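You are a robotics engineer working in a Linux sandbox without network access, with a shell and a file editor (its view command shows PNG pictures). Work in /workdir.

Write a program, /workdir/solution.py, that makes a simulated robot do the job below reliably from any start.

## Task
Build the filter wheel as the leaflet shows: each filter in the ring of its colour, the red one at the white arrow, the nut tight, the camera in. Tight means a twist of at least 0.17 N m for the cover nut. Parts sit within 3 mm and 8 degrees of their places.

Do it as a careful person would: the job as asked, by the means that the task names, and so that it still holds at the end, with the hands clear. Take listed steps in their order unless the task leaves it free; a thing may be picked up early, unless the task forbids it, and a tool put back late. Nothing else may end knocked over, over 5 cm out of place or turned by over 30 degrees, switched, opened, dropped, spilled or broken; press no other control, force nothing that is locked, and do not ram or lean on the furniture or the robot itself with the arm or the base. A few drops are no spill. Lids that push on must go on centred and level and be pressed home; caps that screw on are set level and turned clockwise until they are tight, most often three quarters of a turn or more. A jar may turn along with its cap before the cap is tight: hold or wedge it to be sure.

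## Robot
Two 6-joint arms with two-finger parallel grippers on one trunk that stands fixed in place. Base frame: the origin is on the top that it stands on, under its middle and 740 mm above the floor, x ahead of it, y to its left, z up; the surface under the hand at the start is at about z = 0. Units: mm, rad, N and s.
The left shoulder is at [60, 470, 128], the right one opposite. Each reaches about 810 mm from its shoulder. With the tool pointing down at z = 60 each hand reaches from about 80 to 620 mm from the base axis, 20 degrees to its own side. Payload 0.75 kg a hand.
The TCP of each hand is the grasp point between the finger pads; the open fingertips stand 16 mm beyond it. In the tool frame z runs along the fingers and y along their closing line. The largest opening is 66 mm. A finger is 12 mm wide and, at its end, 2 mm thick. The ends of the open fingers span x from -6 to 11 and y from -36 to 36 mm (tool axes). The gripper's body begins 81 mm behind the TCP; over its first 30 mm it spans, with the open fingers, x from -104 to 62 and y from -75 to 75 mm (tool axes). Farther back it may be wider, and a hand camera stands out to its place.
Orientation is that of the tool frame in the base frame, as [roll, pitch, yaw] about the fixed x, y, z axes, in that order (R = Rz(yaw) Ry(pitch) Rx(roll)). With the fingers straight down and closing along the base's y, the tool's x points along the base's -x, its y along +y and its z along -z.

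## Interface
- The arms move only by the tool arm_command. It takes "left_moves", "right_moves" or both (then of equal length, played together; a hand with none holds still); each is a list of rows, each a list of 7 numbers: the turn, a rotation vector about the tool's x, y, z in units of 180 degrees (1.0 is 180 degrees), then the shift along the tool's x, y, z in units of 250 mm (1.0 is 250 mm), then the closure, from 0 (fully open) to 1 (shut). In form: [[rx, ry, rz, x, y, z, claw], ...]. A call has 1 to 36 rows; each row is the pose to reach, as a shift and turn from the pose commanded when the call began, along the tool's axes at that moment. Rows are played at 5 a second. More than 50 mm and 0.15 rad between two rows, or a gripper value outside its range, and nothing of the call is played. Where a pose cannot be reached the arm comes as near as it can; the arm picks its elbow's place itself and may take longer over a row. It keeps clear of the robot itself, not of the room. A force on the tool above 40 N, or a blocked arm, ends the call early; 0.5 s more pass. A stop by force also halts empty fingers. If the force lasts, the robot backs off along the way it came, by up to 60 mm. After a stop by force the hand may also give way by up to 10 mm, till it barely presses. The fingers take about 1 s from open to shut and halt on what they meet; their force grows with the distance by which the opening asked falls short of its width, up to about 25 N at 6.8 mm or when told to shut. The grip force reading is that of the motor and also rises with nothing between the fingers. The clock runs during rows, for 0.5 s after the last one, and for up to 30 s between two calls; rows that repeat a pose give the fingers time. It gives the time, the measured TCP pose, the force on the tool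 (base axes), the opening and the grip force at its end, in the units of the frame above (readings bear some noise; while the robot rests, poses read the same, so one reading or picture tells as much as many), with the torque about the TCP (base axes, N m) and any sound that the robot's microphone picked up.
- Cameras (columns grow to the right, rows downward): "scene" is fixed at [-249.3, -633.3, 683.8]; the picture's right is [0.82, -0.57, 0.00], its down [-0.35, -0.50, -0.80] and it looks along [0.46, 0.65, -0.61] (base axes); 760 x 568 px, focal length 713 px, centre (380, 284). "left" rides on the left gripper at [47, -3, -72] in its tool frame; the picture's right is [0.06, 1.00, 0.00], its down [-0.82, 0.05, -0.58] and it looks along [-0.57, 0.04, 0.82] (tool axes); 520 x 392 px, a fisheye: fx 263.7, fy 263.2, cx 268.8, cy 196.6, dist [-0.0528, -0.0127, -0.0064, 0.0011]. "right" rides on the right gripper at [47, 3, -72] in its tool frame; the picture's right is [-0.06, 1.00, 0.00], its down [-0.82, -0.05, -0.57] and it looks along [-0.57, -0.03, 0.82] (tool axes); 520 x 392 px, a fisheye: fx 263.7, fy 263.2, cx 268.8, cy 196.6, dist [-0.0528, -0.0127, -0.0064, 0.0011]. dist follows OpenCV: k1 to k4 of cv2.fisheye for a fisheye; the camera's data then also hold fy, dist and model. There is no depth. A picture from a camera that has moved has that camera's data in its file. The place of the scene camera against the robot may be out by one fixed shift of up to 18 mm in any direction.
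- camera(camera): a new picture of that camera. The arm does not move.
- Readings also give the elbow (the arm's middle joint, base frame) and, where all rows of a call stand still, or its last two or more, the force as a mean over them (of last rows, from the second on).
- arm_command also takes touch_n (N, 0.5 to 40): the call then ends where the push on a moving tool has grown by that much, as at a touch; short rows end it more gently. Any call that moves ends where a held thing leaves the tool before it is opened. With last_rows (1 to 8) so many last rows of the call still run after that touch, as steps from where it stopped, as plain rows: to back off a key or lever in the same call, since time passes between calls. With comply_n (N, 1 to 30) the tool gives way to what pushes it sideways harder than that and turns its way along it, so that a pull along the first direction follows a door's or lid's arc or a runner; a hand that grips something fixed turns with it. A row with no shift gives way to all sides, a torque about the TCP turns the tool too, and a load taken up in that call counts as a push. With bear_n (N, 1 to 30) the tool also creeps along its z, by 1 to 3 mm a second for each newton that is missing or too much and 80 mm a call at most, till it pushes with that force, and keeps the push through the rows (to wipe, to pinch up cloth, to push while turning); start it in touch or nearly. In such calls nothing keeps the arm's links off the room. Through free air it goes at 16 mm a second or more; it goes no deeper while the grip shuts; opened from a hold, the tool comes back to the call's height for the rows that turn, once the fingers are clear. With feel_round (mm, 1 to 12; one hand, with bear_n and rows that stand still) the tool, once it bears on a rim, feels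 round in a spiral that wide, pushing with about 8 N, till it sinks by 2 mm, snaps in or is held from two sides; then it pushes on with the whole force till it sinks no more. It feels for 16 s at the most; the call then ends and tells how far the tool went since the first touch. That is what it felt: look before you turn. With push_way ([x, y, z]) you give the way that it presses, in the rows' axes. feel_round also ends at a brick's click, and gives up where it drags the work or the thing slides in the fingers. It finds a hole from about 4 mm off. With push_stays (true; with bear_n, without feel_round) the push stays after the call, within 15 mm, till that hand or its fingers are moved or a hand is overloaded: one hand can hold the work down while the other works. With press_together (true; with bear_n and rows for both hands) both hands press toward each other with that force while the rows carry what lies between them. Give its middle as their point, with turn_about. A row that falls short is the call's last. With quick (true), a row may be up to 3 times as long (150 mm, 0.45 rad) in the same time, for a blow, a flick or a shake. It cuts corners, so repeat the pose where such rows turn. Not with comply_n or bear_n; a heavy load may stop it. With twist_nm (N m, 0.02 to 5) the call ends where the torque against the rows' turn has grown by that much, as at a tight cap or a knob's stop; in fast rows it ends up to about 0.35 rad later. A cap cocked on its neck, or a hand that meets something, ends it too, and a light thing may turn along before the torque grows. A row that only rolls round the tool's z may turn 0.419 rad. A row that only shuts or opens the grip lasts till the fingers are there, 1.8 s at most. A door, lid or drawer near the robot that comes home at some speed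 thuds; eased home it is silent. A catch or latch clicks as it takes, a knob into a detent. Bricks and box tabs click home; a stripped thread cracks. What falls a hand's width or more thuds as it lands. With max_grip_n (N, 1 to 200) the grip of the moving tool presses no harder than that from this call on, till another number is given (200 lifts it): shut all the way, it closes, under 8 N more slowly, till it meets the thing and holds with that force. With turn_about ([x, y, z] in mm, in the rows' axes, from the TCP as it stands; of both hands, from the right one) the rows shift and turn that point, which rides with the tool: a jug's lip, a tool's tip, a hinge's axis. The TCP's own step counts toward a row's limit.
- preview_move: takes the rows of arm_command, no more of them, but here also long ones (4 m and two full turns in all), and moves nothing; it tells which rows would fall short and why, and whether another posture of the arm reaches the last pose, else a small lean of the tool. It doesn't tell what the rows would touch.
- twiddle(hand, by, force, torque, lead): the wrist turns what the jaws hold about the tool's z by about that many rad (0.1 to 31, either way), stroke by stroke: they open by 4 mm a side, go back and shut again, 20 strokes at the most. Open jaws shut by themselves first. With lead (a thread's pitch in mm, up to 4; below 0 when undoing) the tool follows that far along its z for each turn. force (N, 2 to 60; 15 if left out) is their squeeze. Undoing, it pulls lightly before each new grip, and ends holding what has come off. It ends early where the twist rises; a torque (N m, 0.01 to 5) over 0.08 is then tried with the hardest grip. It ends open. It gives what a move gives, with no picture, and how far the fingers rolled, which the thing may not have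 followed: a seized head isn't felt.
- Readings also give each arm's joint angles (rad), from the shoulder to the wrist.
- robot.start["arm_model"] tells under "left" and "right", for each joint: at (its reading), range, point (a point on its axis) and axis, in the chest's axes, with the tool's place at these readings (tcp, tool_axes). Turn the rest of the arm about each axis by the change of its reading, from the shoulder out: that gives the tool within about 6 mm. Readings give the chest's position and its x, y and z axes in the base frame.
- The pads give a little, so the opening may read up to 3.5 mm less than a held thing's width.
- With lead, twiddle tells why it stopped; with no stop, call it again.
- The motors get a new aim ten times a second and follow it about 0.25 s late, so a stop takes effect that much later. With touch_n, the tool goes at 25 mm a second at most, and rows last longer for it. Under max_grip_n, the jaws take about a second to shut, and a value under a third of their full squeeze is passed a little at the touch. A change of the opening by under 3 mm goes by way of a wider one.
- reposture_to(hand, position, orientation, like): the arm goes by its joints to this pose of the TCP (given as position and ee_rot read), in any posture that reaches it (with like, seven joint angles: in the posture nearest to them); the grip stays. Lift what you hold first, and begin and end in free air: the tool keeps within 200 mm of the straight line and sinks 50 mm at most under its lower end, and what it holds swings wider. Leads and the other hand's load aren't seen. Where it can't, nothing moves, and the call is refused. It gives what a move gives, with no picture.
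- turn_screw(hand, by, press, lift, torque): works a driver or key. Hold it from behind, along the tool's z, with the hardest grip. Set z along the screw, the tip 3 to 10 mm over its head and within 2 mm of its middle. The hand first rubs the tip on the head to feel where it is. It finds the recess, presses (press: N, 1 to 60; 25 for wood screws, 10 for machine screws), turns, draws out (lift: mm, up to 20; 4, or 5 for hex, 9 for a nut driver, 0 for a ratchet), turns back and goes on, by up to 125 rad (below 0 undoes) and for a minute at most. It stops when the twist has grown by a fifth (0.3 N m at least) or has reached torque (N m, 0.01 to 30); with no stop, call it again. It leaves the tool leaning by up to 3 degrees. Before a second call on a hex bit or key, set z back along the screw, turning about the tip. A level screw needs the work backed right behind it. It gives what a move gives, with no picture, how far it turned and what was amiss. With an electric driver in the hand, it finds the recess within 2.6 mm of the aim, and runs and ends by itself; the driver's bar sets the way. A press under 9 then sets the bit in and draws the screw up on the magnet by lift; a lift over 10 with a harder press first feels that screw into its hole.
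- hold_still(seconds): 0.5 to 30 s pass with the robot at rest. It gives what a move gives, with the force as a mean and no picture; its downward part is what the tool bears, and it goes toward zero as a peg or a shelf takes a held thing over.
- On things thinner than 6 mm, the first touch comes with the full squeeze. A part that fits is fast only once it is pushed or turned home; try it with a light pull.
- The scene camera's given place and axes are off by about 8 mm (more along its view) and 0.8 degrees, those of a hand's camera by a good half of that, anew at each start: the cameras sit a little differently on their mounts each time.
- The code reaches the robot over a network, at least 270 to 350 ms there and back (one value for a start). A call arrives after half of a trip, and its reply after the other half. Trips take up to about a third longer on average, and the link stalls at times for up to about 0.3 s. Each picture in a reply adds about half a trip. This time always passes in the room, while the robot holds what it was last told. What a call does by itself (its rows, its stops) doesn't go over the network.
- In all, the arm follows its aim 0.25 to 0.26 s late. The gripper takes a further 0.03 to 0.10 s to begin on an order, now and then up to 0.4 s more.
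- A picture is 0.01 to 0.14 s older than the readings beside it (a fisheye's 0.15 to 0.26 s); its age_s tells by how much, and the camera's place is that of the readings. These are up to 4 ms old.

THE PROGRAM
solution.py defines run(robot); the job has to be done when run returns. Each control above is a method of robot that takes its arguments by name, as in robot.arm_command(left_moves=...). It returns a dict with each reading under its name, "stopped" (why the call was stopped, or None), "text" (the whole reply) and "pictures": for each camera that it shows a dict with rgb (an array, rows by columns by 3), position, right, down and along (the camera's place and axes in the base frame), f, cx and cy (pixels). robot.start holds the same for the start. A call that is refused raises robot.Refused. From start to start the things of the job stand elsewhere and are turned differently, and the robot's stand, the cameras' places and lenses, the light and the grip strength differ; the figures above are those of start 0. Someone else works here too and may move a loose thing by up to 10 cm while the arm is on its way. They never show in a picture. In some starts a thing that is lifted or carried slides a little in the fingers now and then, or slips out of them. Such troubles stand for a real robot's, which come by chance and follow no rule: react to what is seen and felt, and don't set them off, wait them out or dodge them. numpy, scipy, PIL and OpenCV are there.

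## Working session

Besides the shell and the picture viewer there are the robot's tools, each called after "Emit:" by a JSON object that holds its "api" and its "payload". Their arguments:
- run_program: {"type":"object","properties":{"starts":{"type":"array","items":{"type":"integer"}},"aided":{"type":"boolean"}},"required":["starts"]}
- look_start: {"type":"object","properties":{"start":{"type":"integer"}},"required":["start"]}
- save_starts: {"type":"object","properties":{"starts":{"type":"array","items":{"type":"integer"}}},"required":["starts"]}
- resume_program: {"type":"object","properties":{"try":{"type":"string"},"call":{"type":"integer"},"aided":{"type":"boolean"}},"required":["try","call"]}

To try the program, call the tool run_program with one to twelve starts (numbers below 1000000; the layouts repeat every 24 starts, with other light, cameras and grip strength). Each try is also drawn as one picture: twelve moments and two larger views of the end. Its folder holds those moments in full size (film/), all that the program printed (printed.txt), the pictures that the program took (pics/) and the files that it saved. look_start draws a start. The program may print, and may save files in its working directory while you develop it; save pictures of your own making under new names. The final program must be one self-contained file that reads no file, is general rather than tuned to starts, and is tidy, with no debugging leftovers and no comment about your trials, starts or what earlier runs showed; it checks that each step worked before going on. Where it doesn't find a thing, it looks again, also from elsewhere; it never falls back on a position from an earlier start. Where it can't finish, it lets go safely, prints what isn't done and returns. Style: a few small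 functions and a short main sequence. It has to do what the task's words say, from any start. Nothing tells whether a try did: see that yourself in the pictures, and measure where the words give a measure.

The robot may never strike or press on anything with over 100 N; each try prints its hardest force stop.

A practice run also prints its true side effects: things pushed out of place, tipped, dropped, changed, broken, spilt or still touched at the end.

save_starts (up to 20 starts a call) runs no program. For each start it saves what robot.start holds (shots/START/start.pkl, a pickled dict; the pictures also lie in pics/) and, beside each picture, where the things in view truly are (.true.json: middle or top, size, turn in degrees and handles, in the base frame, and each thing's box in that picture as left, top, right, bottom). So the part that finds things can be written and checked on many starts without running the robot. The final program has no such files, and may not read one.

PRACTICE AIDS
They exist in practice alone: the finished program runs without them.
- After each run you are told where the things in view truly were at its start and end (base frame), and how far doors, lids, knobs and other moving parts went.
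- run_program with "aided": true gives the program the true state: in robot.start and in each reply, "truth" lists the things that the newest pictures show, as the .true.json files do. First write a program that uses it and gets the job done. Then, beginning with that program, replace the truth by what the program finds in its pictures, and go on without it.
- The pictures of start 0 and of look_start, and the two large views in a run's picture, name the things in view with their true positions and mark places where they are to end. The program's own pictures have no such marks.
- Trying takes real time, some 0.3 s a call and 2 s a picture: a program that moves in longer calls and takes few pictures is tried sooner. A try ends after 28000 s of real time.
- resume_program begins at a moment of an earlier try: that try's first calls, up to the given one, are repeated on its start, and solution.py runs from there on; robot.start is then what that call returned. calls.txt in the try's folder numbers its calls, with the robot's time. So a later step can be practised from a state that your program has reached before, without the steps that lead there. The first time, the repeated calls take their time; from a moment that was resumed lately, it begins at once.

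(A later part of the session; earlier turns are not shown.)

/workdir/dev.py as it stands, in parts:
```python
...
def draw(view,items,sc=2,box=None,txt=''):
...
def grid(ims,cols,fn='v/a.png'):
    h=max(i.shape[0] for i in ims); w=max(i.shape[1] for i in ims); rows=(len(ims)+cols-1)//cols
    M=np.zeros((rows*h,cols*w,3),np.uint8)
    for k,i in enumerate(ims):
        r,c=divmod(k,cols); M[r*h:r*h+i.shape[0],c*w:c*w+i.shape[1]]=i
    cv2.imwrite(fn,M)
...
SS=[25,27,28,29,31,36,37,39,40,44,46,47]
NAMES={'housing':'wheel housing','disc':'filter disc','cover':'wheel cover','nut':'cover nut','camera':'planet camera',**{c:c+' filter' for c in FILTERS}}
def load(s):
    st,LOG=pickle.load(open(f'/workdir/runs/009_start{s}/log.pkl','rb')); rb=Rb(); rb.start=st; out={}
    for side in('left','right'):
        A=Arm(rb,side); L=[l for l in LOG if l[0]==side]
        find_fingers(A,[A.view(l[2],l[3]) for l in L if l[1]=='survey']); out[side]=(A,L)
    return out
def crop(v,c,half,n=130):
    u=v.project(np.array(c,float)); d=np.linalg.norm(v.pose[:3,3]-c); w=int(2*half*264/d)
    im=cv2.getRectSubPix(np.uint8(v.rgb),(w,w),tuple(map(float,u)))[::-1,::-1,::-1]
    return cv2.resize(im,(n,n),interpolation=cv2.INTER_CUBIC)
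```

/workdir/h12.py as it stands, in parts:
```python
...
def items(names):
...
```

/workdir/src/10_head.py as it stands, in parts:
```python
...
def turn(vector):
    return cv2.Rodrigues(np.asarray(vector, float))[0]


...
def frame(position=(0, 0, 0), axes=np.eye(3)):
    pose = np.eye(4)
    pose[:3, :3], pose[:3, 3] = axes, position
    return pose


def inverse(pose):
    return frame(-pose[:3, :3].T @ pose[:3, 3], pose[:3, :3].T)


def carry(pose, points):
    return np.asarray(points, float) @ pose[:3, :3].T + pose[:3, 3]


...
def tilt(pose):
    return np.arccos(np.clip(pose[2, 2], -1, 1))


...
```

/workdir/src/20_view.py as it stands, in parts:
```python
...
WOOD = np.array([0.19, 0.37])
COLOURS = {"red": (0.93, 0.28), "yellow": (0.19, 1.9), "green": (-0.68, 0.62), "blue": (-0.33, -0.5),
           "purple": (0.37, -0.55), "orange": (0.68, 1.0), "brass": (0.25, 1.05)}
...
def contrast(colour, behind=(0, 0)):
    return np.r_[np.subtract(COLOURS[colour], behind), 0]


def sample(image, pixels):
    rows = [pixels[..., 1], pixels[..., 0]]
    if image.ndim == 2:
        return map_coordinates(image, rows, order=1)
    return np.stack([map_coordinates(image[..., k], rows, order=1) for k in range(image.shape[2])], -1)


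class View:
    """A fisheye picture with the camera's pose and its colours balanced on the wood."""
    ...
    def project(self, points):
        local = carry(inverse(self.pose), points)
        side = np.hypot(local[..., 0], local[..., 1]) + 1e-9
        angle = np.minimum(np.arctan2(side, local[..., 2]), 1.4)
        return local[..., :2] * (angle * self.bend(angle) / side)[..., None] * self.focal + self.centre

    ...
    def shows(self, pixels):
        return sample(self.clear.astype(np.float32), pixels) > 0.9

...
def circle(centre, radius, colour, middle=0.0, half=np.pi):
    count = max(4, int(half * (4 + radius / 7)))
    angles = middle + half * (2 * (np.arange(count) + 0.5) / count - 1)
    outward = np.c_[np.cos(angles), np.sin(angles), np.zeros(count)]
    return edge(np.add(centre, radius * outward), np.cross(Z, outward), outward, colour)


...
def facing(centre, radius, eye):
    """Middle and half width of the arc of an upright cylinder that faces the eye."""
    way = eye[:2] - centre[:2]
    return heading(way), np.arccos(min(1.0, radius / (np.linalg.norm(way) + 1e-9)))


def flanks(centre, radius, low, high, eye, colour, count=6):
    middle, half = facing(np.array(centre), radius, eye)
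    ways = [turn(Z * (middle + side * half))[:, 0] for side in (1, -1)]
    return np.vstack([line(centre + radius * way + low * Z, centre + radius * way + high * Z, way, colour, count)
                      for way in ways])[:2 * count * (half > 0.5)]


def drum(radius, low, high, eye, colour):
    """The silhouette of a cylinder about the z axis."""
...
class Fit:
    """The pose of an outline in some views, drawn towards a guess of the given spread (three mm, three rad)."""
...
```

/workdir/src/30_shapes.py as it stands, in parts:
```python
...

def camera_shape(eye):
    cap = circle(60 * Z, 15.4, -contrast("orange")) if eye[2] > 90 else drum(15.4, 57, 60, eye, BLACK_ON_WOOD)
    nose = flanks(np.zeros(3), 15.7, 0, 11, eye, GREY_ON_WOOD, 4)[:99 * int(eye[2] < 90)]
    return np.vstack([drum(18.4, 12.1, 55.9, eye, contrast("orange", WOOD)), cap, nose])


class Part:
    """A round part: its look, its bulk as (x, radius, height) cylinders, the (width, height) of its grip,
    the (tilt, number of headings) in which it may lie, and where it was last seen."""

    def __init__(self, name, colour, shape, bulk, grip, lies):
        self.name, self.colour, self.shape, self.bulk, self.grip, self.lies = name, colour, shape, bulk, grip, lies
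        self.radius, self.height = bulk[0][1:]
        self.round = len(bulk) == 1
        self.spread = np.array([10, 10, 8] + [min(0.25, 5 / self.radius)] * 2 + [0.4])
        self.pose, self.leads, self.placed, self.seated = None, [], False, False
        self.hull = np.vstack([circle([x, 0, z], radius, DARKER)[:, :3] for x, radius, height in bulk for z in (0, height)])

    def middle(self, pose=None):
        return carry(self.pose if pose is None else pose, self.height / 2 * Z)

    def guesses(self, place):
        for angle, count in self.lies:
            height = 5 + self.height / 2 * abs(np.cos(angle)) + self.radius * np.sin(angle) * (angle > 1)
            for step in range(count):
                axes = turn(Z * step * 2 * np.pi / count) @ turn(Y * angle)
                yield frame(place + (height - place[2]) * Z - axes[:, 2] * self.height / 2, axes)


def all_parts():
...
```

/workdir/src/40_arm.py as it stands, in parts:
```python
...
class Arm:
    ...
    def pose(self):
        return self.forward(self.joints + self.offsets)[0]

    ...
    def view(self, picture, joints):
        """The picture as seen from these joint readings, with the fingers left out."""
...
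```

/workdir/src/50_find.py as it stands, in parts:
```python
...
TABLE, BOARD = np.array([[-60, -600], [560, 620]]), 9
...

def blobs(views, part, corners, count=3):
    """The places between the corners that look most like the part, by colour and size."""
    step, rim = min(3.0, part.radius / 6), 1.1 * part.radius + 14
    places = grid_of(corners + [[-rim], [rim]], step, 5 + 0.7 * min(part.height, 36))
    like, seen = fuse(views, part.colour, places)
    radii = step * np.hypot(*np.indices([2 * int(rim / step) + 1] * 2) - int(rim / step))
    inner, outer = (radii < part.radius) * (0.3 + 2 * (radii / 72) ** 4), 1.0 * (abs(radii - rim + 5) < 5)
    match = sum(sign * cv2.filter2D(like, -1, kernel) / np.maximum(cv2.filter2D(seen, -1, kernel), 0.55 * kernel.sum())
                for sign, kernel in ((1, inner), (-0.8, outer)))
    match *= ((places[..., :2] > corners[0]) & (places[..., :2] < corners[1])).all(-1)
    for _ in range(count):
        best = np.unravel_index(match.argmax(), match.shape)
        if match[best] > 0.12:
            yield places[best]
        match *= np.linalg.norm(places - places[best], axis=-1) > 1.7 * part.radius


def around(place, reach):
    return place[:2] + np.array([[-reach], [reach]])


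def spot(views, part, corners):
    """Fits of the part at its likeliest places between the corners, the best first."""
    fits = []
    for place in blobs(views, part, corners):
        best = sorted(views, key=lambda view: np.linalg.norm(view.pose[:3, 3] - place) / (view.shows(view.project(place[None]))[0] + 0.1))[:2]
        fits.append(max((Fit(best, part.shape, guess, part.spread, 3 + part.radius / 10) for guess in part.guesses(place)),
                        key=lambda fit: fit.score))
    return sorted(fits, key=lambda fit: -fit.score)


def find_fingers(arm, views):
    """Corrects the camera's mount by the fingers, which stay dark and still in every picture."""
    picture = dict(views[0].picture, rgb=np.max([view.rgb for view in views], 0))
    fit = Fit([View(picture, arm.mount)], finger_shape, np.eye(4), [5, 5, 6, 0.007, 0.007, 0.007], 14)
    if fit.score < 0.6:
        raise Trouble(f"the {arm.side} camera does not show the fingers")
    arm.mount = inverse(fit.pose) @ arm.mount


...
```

View /workdir/v/a.png

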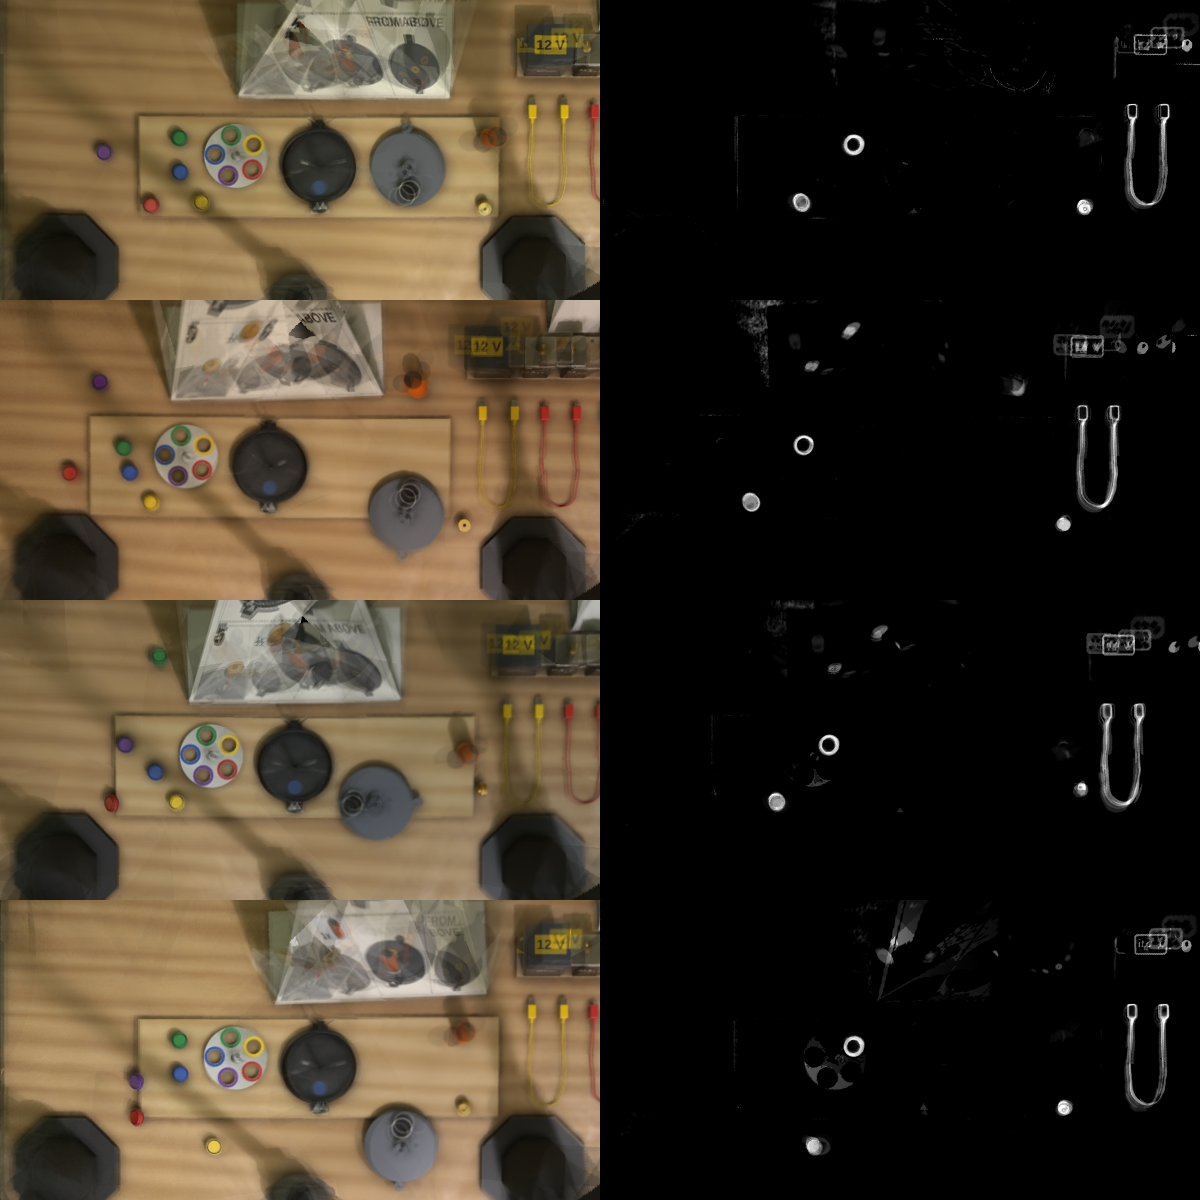

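```bash
cd /workdir && export OMP_NUM_THREADS=1 && python3 - <<'E'
s=open('/workdir/src/50_find.py').read()
s=s.replace("            yield places[best]\n","            yield places[best], match[best]\n")
s=s.replace('"""The places between the corners that look most like the part, by colour and size."""','"""The places between the corners that look most like the part, by colour and size, and how much they do."""')
s=s.replace("    for place in blobs(views, part, corners):","    for place, match in blobs(views, part, corners):")
s=s.replace("""                        key=lambda fit: fit.score))
""","""                        key=lambda fit: fit.score))
        fits[-1].match = match
""")
open('/workdir/src/50_find.py','w').write(s)
E
cat > n3.py <<'E'
from dev import *
import dev
from multiprocessing import Pool
W=pickle.load(open('wide.pkl','rb')); names=sys.argv[1:] or list(ORDER)
def views(s):
    L,T=W[s]; V=[View(p,pose) for p,pose,cl in L]
    for v,l in zip(V,L): v.clear=l[2]
    return V,T
def job(s):
    V,T=views(s); P=all_parts(); out={}
    for n in names:
        part=P[n]; out[n]=[(np.linalg.norm((part.middle(f.pose)-T[n]['centre'])[:2])<24,f.score,f.match,part.middle(f.pose)) for f in spot(V,part,TABLE)]
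    return out
if __name__=='__main__':
    R=Pool(2).map(job,sorted(W))
    for n in names:
        t=np.array([max([(x[1],x[2]) for x in r[n] if x[0]] or [(0,0)]) for r in R]); f=[(x[1],x[2],x[3],s) for s,r in zip(sorted(W),R) for x in r[n] if not x[0]]
        print(n,'true score',np.sort(t[:,0])[[0,1,8]],'match',np.sort(t[:,1])[[0,1,8]],'first',sum(bool(r[n] and r[n][0][0]) for r in R),'false:',*['%.2f/%.2f(%d,%d)s%d'%(a,b,c[0],c[1],s) for a,b,c,s in sorted(f,key=lambda x:-x[0]*min(x[1],.4))[:6]])
E
python3 n3.py
```

```text
disc true score [0.48 0.51 0.76] match [0.69 0.72 0.75] first 16 false: 0.13/0.75(270,5)s10 0.12/0.78(265,71)s8 0.12/0.77(264,-53)s31 0.12/0.74(266,71)s13 0.11/0.79(264,72)s25 0.11/0.77(270,-47)s39
purple true score [0.55 0.55 0.68] match [0.7  0.77 0.87] first 16 false: 0.29/0.20(248,146)s47 0.27/0.20(243,147)s28 0.23/0.21(313,269)s25 0.27/0.18(248,146)s27 0.23/0.18(253,196)s10 0.25/0.17(252,245)s13
blue true score [0.58 0.59 0.65] match [0.71 0.78 0.85] first 16 false: 0.32/0.60(224,-37)s2 0.32/0.61(223,-37)s27 0.29/0.63(224,-39)s28 0.29/0.63(220,-35)s46 0.28/0.62(221,-36)s40 0.27/0.63(222,10)s36
green true score [0.59 0.59 0.68] match [0.74 0.83 0.89] first 16 false: 0.33/0.21(327,140)s47 0.31/0.20(330,190)s36 0.30/0.21(330,139)s31 0.28/0.23(328,137)s46 0.28/0.22(329,139)s2 0.28/0.21(337,193)s25
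yellow true score [0.   0.   0.45] match [0.   0.   0.54] first 8 false: 0.35/0.55(512,-517)s40 0.30/0.59(514,-515)s28 0.28/0.58(375,-460)s28 0.28/0.60(510,-360)s25 0.27/0.54(506,-514)s46 0.27/0.58(516,-515)s47
red true score [0.45 0.5  0.66] match [0.84 0.86 0.91] first 16 false: 0.40/0.30(467,-97)s28 0.29/0.39(475,-104)s40 0.26/0.53(471,-181)s47 0.23/0.75(371,-586)s40 0.29/0.30(254,96)s31 0.22/0.72(370,-488)s8
cover true score [0.78 0.79 0.85] match [0.93 0.94 0.95] first 16 false: 0.41/0.87(263,11)s10 0.40/0.87(266,-37)s2 0.40/0.90(264,58)s44 0.39/0.88(265,-39)s47 0.39/0.88(265,-39)s39 0.39/0.90(263,-39)s40
nut true score [0.4  0.56 0.71] match [0.59 0.64 0.86] first 15 false: 0.50/0.55(58,269)s44 0.50/0.44(199,197)s2 0.49/0.50(199,198)s39 0.48/0.76(87,205)s25 0.48/0.54(195,199)s28 0.47/0.62(99,210)s10
camera true score [0.53 0.56 0.64] match [0.5  0.51 0.59] first 16 false: 0.23/0.18(484,-68)s10 0.18/0.22(494,-2)s2 0.20/0.20(471,-12)s28 0.22/0.16(467,-62)s39 0.19/0.13(207,-395)s31 0.18/0.14(487,-21)s40
```

```bash
cd /workdir && export OMP_NUM_THREADS=1 && cat > n2.py <<'E'
from dev import *
from n3 import views,W
ims=[]
for s in sorted(W):
    V,T=views(s); o='%2d'%s; c=np.array(T['yellow']['centre'],float)
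    best=sorted(V,key=lambda v:np.linalg.norm(v.pose[:3,3]-c)/(v.shows(v.project(c[None]))[0]+0.01))[:3]
    for v in best:
        t=sample(v.tone,v.project(circle(c+4*Z,6,DARKER)[:,:3])); o+=' (%.2f %.2f %5.2f)'%tuple(np.median(t,0))
        t=sample(v.tone,v.project(circle(c,17,DARKER)[:,:3])); o+=' %.2f |'%t[:,1].max(); ims.append(crop(v,c,32,110))
    print(o)
grid(ims,12)
E
python3 n2.py
```

```text
 2 (0.16 1.10  0.11) 0.83 | (0.20 2.48 -0.09) 0.73 | (0.19 2.31 -0.02) 1.39 |
 8 (0.17 1.46  0.22) 1.08 | (0.17 1.48  0.31) 0.94 | (0.17 1.10  0.36) 1.09 |
10 (0.16 1.43  0.19) 1.37 | (0.17 1.76  0.22) 1.42 | (0.16 1.05  0.29) 0.85 |
13 (0.15 1.23  0.27) 1.17 | (0.15 1.24  0.37) 1.09 | (0.15 0.98  0.40) 1.13 |
25 (0.16 1.53  0.19) 0.81 | (0.16 1.65  0.23) 0.87 | (0.14 1.05  0.26) 0.76 |
27 (0.16 1.33  0.20) 1.10 | (0.17 1.25  0.26) 1.11 | (0.15 1.39  0.18) 1.34 |
28 (0.16 1.07  0.07) 0.83 | (0.18 1.38 -0.04) 0.80 | (0.19 2.85 -0.06) 1.31 |
29 (0.18 1.63  0.27) 1.04 | (0.17 1.42  0.35) 1.07 | (0.15 1.21  0.23) 0.92 |
31 (0.16 1.48  0.21) 0.83 | (0.18 1.85  0.24) 0.73 | (0.16 0.95  0.28) 0.71 |
36 (0.17 1.43  0.32) 0.86 | (0.17 1.45  0.20) 0.81 | (0.18 2.48  0.21) 1.53 |
37 (0.16 1.25  0.25) 1.09 | (0.16 1.34  0.29) 1.15 | (0.15 1.02  0.32) 1.28 |
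39 (0.17 1.10  0.15) 0.79 | (0.20 2.24 -0.08) 1.12 | (0.19 2.09 -0.03) 1.59 |
40 (0.18 1.48 -0.09) 0.85 | (0.16 1.02  0.07) 0.82 | (0.19 2.53 -0.03) 1.12 |
44 (0.17 1.64  0.25) 1.04 | (0.17 2.24  0.21) 1.05 | (0.17 1.33  0.32) 0.97 |
46 (0.16 1.12  0.19) 1.07 | (0.17 1.13  0.21) 1.17 | (0.15 1.32  0.12) 1.22 |
47 (0.17 1.47  0.24) 0.83 | (0.18 3.19  0.26) 0.81 | (0.16 1.06  0.27) 0.75 |
```

View /workdir/v/a.png

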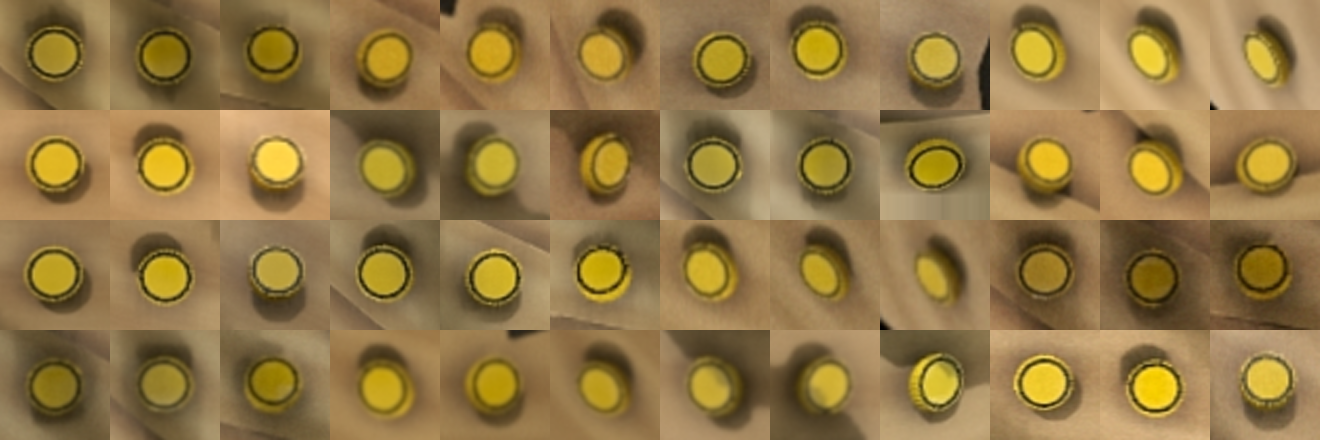

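```bash
cd /workdir && export OMP_NUM_THREADS=1 && sed -i 's/"yellow": (0.19, 1.9)/"yellow": (0.17, 1.35)/' src/20_view.py && sed -i 's/def blobs(views, part, corners, count=3):/def blobs(views, part, corners):/; s/    for _ in range(count):\n        best = np.unravel/XX/' src/50_find.py && python3 - <<'E'
s=open('/workdir/src/50_find.py').read()
s=s.replace("    for _ in range(count):\n        best = np.unravel","    for _ in range(3 if part.radius > 50 else 7):\n        best = np.unravel").replace("match[best] > 0.12","match[best] > 0.25")
open('/workdir/src/50_find.py','w').write(s)
E
python3 n3.py yellow nut disc red
cat > n5.py <<'E'
# close views: true and false candidates
from dev import *
from multiprocessing import Pool
def job(s):
    D=load(s); P=all_parts(); C=pickle.load(open('cal3.pkl','rb'))[s]; out=[]
    for side,(A,L) in D.items():
        A.offsets,A.mount,H=C[side]
        hc=[t for l in L for t in l[5] if t['name']=='wheel housing'][0]['centre']; W=frame([264.6,hc[1],9])@inverse(frame(H[:3,3]*[1,1,0]+9*Z,H[:3,:3]))
        for n in ORDER:
            p=P[n]; LL=[l for l in L if l[1]==NAMES[n]]
            if len(LL)<2 or (sys.argv[1:] and n not in sys.argv): continue
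            t=[t for t in LL[1][5] if t['name']==NAMES[n]][0]; c=np.array(t['centre']); VV=[A.view(l[2],l[3]) for l in LL]
            for k,f in enumerate(spot(VV[1:2],p,around(c,130))):
                g=Fit(VV,p.shape,f.pose,p.spread); c0=carry(W@g.pose,Z*{'disc':10.5,'cover':15.5}.get(n,p.height/2))
                out.append((n,s,k,np.linalg.norm((c0-c)[:2])<15,f.score,g.score,f.match,c0-c,np.degrees(tilt(g.pose)),t['tilt']))
    return out
if __name__=='__main__':
    R=sum(Pool(2).map(job,SS),[])
    for n in ORDER:
        T=[r for r in R if r[0]==n and r[3]]; F=[r for r in R if r[0]==n and not r[3]]
        if not T: continue
        print(n,len(T),'first',sum(r[2]==0 for r in T),'worst',*['%.2f/%.2f/%.2f s%d'%(r[4],r[5],r[6],r[1]) for r in sorted(T,key=lambda r:r[5])[:3]],'minmatch %.2f'%min(r[6] for r in T),'dz %.1f'%np.median([r[7][2] for r in T]),'| false',*['%.2f/%.2f/%.2f s%d'%(r[4],r[5],r[6],r[1]) for r in sorted(F,key=lambda r:-r[5])[:3]])
        for r in T:
            if abs(r[8]-r[9])>5: print('    tilt',r[1],r[8],r[9],r[7])
E
python3 n5.py
```

```text
yellow true score [0.45 0.46 0.67] match [0.59 0.63 0.73] first 16 false: 0.38/0.41(179,-371)s2 0.35/0.47(513,-481)s39 0.34/0.56(513,-515)s40 0.34/0.47(184,-390)s27 0.33/0.62(512,-511)s39 0.36/0.36(195,-379)s46
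nut true score [0.4  0.56 0.71] match [0.59 0.64 0.86] first 15 false: 0.50/0.55(58,269)s44 0.50/0.44(199,197)s2 0.49/0.50(199,198)s39 0.48/0.76(87,205)s25 0.48/0.54(195,199)s28 0.47/0.62(99,210)s10
disc true score [0.48 0.51 0.77] match [0.69 0.72 0.75] first 16 false: 0.13/0.77(264,-53)s31 0.12/0.78(265,71)s8 0.12/0.75(271,6)s10 0.12/0.79(264,73)s25 0.12/0.74(267,70)s13 0.12/0.77(266,73)s37
red true score [0.45 0.5  0.66] match [0.84 0.86 0.91] first 16 false: 0.40/0.30(467,-97)s28 0.29/0.39(475,-104)s40 0.27/0.42(469,243)s44 0.26/0.53(471,-181)s47 0.26/0.39(556,49)s29 0.28/0.36(542,-78)s47
disc 12 first 12 worst 0.80/0.79/0.76 s46 0.83/0.81/0.75 s44 0.82/0.81/0.76 s27 minmatch 0.75 dz -1.1 | false 0.12/0.10/0.31 s28 0.08/0.05/0.44 s25 0.06/0.05/0.35 s36
purple 12 first 12 worst 0.78/0.77/0.81 s47 0.80/0.78/0.99 s46 0.81/0.78/0.97 s27 minmatch 0.76 dz -0.5 | false
blue 12 first 12 worst 0.82/0.78/0.96 s29 0.84/0.79/0.98 s27 0.85/0.79/0.95 s40 minmatch 0.86 dz -0.3 | false 0.36/0.26/0.28 s47 0.42/0.22/0.29 s28 0.27/0.21/0.27 s25
green 12 first 12 worst 0.75/0.72/0.82 s31 0.77/0.74/0.97 s37 0.74/0.76/0.96 s44 minmatch 0.82 dz 0.1 | false 0.26/0.31/0.28 s37 0.29/0.28/0.25 s44
yellow 9 first 9 worst 0.78/0.61/0.70 s29 0.77/0.79/0.98 s27 0.80/0.80/0.97 s46 minmatch 0.70 dz -0.3 | false
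red 12 first 12 worst 0.79/0.72/0.94 s37 0.78/0.75/0.91 s36 0.77/0.75/1.00 s27 minmatch 0.90 dz -0.5 | false
cover 11 first 11 worst 0.51/0.47/0.97 s27 0.84/0.78/0.97 s36 0.85/0.79/0.98 s29 minmatch 0.96 dz -0.7 | false 0.17/0.14/0.25 s37
nut 12 first 11 worst 0.51/0.49/0.87 s31 0.49/0.55/0.60 s36 0.92/0.70/0.97 s47 minmatch 0.60 dz -0.8 | false 0.44/0.50/0.26 s44 0.57/0.44/0.25 s36 0.35/0.35/0.32 s36
    tilt 31 97.26207604631819 90 [-0.67 -0.48  1.92]
camera 12 first 12 worst 0.47/0.42/0.94 s39 0.55/0.44/0.73 s44 0.54/0.48/0.68 s29 minmatch 0.29 dz -2.2 | false
    tilt 39 77.84039431521853 90 [ 8.83  2.68 -3.79]
    tilt 44 91.16852145991058 83 [-5.9 -7.1  1.2]
```

```bash
cd /workdir && export OMP_NUM_THREADS=1 && git status 2>/dev/null | head -3; cat > n6.py <<'E'
from dev import *
ims=[]
for s,n in [(29,'camera'),(31,'camera'),(39,'camera'),(40,'camera'),(44,'camera'),(31,'nut'),(36,'nut'),(27,'cover')]:
    D=load(s); P=all_parts(); C=pickle.load(open('cal3.pkl','rb'))[s]; A,L=D['right']; A.offsets,A.mount,H=C['right']
    hc=[t for l in L for t in l[5] if t['name']=='wheel housing'][0]['centre']; W=frame([264.6,hc[1],9])@inverse(frame(H[:3,3]*[1,1,0]+9*Z,H[:3,:3]))
    p=P[n]; LL=[l for l in L if l[1]==NAMES[n]]; t=[t for t in LL[1][5] if t['name']==NAMES[n]][0]; c=np.array(t['centre']); VV=[A.view(l[2],l[3]) for l in LL]
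    f=min(spot(VV[1:2],p,around(c,130)),key=lambda f:np.linalg.norm(p.middle(f.pose)-c)); g=Fit(VV,p.shape,f.pose,p.spread)
    print(s,n,len(VV),'%.2f'%g.score,carry(W,p.middle(g.pose))-c,np.degrees(tilt(g.pose)),t['tilt'])
    ims+=[draw(v,[(p.shape,g.pose)],sc={'camera':1.7,'nut':3.4,'cover':0.9}[n],box={'camera':80,'nut':40,'cover':150}[n],txt='%d %.2f'%(s,g.score)) for v in VV[:2]]
grid(ims,4)
E
python3 n6.py
```

```text
29 camera 2 0.48 [-3.7  -0.74  2.62] 74.35968784318314 79
31 camera 2 0.52 [ 6.23 -5.62 -2.46] 85.30159155546234 90
39 camera 2 0.42 [ 8.83  2.68 -3.79] 77.84039431521853 90
40 camera 2 0.66 [-2.45  0.53 -0.49] 82.90867072109468 82
44 camera 2 0.44 [-5.9 -7.1  1.2] 91.16852145991058 83
31 nut 2 0.49 [-0.67 -0.48  1.92] 97.26207604631819 90
36 nut 2 0.55 [ 1.35 -0.31 -1.25] 90.73672148571275 90
27 cover 2 0.47 [-7.73  6.65 -6.71] 5.127274222757008 5
```

View /workdir/v/a.png

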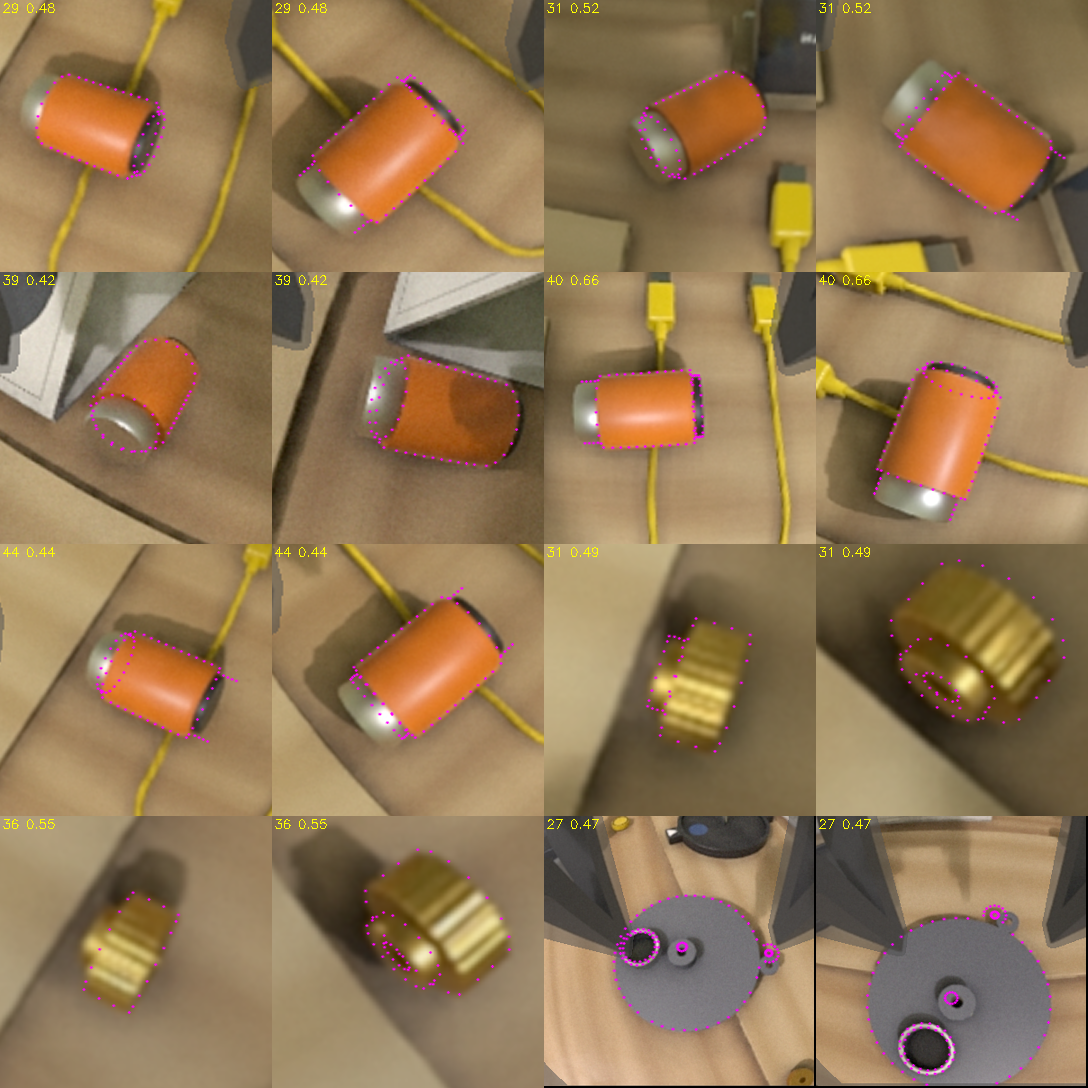

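```bash
cd /workdir && export OMP_NUM_THREADS=1 && python3 - <<'E'
s=open('/workdir/src/30_shapes.py').read()
old=s[s.index("def camera_shape(eye):"):s.index("class Part:")]
new='''def camera_shape(eye):
    """An orange body between a silver nose and a black cap."""
    orange, (middle, half) = contrast("orange", WOOD), facing(np.zeros(3), 18.4, eye)
    if eye[2] - 60 > 1.5 * np.hypot(*eye[:2]):
        return np.vstack([drum(18.4, 12, 56, eye, orange), circle(60 * Z, 15.4, -contrast("orange"))])
    parts = [flanks(np.zeros(3), 18.4, 12, 56, eye, orange, 11), drum(15.7, 0, 12, eye, GREY_ON_WOOD), drum(15.4, 56, 60, eye, 2 * DARKER)]
    parts[1:] = parts[1][parts[1][:, 2] < 9], parts[2][parts[2][:, 2] > 59.9]
    for height, way, colour in ((12, -1, [1, 1, -1]), (56, 1, [-0.5, -0.5, 1.6])):
        rim = circle(height * Z, 15.6 if way * (eye[2] - height) > 0 else 18.4, np.array(colour), middle, 0.85 * half)
        parts.append(np.c_[rim[:, :6], np.tile(way * Z, (len(rim), 1)), rim[:, 9:]])
    return np.vstack(parts)


'''
open('/workdir/src/30_shapes.py','w').write(s.replace(old,new))
s=open('/workdir/src/50_find.py').read()
s=s.replace('''def find_fingers(''','''def polish(views, part, pose):
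    """The best of several fits that start near a pose."""
    middle = frame(part.height / 2 * Z)
    turns = [0 * Z, *0.12 * np.eye(3), *-0.12 * np.eye(3)] + [np.pi * X] * int(tilt(pose) > 1)
    return max((Fit(views, part.shape, pose @ middle @ frame(axes=turn(vector)) @ inverse(middle), part.spread, search)
                for vector in turns for search in (2.5, 6)), key=lambda fit: fit.score)


def find_fingers(''')
open('/workdir/src/50_find.py','w').write(s)
E
sed -i 's/g=Fit(VV,p.shape,f.pose,p.spread)/g=polish(VV,p,f.pose)/' n5.py n6.py
sed -i "s/^    print(s,n,len(VV)/    m=frame(p.height\/2*Z); fl=max(Fit(VV,p.shape,g.pose@m@frame(-8*Z*k,turn(np.pi*X))@inverse(m),p.spread,4).score for k in (-1,0,1))\n    print('flipped %.2f'%fl,s,n,len(VV)/" n6.py
python3 n6.py; python3 n5.py camera nut cover; python3 n3.py camera
```

```text
flipped 0.34 29 camera 2 0.59 [-3.41  0.02  1.05] 80.55625305188546 79
flipped 0.33 31 camera 2 0.51 [ 0.34 -0.28 -1.12] 91.86437297279532 90
flipped 0.29 39 camera 2 0.40 [ 1.68  2.26 -3.7 ] 93.36732823808462 90
flipped 0.66 40 camera 2 0.35 [-1.98 -9.34  0.45] 90.19011176589265 82
flipped 0.36 44 camera 2 0.62 [-5.79  0.35  0.71] 83.9617118319791 83
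flipped 0.28 31 nut 2 0.59 [-0.41 -0.58  0.51] 90.82964900367783 90
flipped 0.34 36 nut 2 0.57 [ 1.32 -0.28 -1.36] 89.71647774766609 90
flipped 0.49 27 cover 2 0.84 [-8.77  4.92 -7.96] 5.338569271997649 5
cover 11 first 11 worst 0.84/0.79/0.97 s36 0.85/0.80/0.98 s29 0.86/0.83/0.96 s37 minmatch 0.96 dz -0.8 | false 0.17/0.23/0.25 s37
nut 12 first 11 worst 0.49/0.57/0.60 s36 0.51/0.59/0.87 s31 0.92/0.71/0.97 s47 minmatch 0.60 dz -0.7 | false 0.44/0.52/0.26 s44 0.57/0.46/0.25 s36 0.29/0.40/0.31 s47
camera 12 first 12 worst 0.37/0.35/0.77 s40 0.50/0.40/0.94 s39 0.56/0.51/0.97 s31 minmatch 0.29 dz -1.8 | false
    tilt 40 90.19011176589265 82 [-1.98 -9.34  0.45]
camera true score [0.38 0.48 0.63] match [0.5  0.51 0.59] first 16 false:
```

View /workdir/v/a.png

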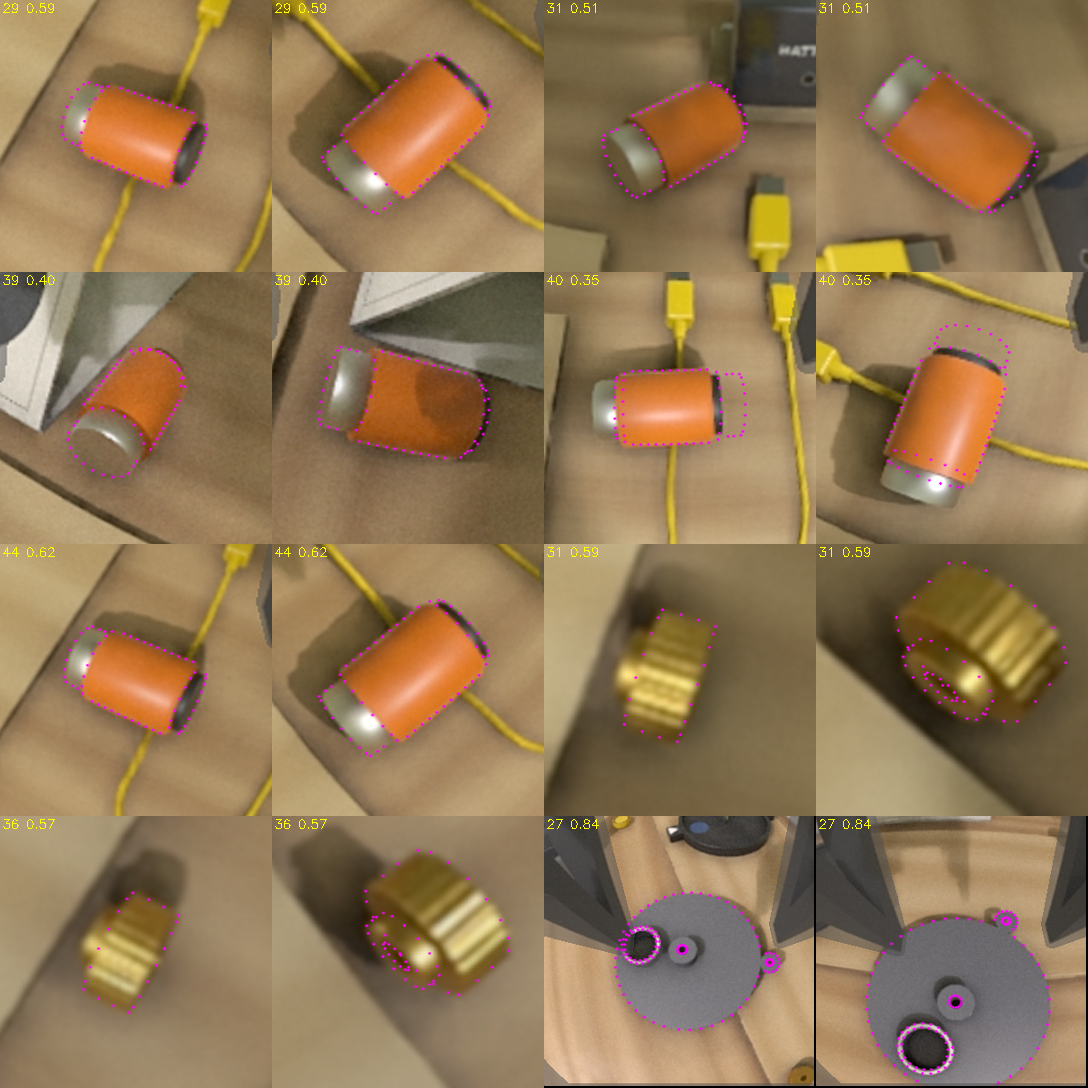

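```bash
cd /workdir && export OMP_NUM_THREADS=1 && python3 - <<'E'
s=open('/workdir/src/30_shapes.py').read()
s=s.replace("18.4","18.25").replace("15.4","15.3")
s=s.replace('''        self.round = len(bulk) == 1
''','''        self.round, self.core = len(bulk) == 1, {"camera": 34, "nut": 9.5}.get(name, self.height / 2)
''')
s=s.replace('''        return carry(self.pose if pose is None else pose, self.height / 2 * Z)''','''        """The middle of what bears its colour."""
        return carry(self.pose if pose is None else pose, self.core * Z)''')
s=s.replace("height = 5 + self.height / 2 * abs(np.cos(angle))","height = 5 + self.core * abs(np.cos(angle))").replace("- axes[:, 2] * self.height / 2, axes)","- axes[:, 2] * self.core, axes)")
open('/workdir/src/30_shapes.py','w').write(s)
s=open('/workdir/src/50_find.py').read()
s=s.replace("middle = frame(part.height / 2 * Z)","middle = frame(part.core * Z)")
open('/workdir/src/50_find.py','w').write(s)
E
sed -i 's/carry(W,p.middle(g.pose))-c/carry(W@g.pose,p.height\/2*Z)-c/' n6.py; python3 n6.py; python3 n5.py camera nut; python3 n3.py camera nut
```

```text
flipped 0.33 29 camera 2 0.56 [-3.58  0.    1.05] 80.43165817079965 79
flipped 0.36 31 camera 2 0.52 [ 0.3 -0.3 -1.1] 91.81334183393906 90
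flipped 0.30 39 camera 2 0.42 [ 1.3   1.82 -2.8 ] 92.72812968054264 90
flipped 0.33 40 camera 2 0.63 [-2.63  0.34 -0.66] 82.80584497844576 82
flipped 0.34 44 camera 2 0.58 [-5.94  0.31  0.63] 83.82429362482976 83
flipped 0.26 31 nut 2 0.61 [-0.41 -0.57  0.44] 90.86698202237234 90
flipped 0.31 36 nut 2 0.57 [ 1.27 -0.31 -1.29] 89.69768119195446 90
flipped 0.49 27 cover 2 0.84 [-8.77  4.92 -7.96] 5.338569271997649 5
nut 12 first 11 worst 0.47/0.57/0.60 s36 0.60/0.61/0.87 s31 0.92/0.71/0.97 s47 minmatch 0.60 dz -0.6 | false 0.26/0.53/0.25 s46 0.45/0.53/0.26 s44 0.49/0.46/0.25 s36
camera 12 first 12 worst 0.51/0.42/0.94 s39 0.58/0.52/0.97 s31 0.50/0.55/0.69 s28 minmatch 0.29 dz -1.5 | false
camera true score [0.38 0.52 0.64] match [0.5  0.51 0.59] first 16 false:
nut true score [0.42 0.56 0.71] match [0.59 0.64 0.86] first 15 false: 0.54/0.55(60,269)s44 0.51/0.44(197,195)s2 0.49/0.62(96,210)s10 0.48/0.76(87,205)s25 0.48/0.50(198,198)s39 0.48/0.56(192,242)s36
```

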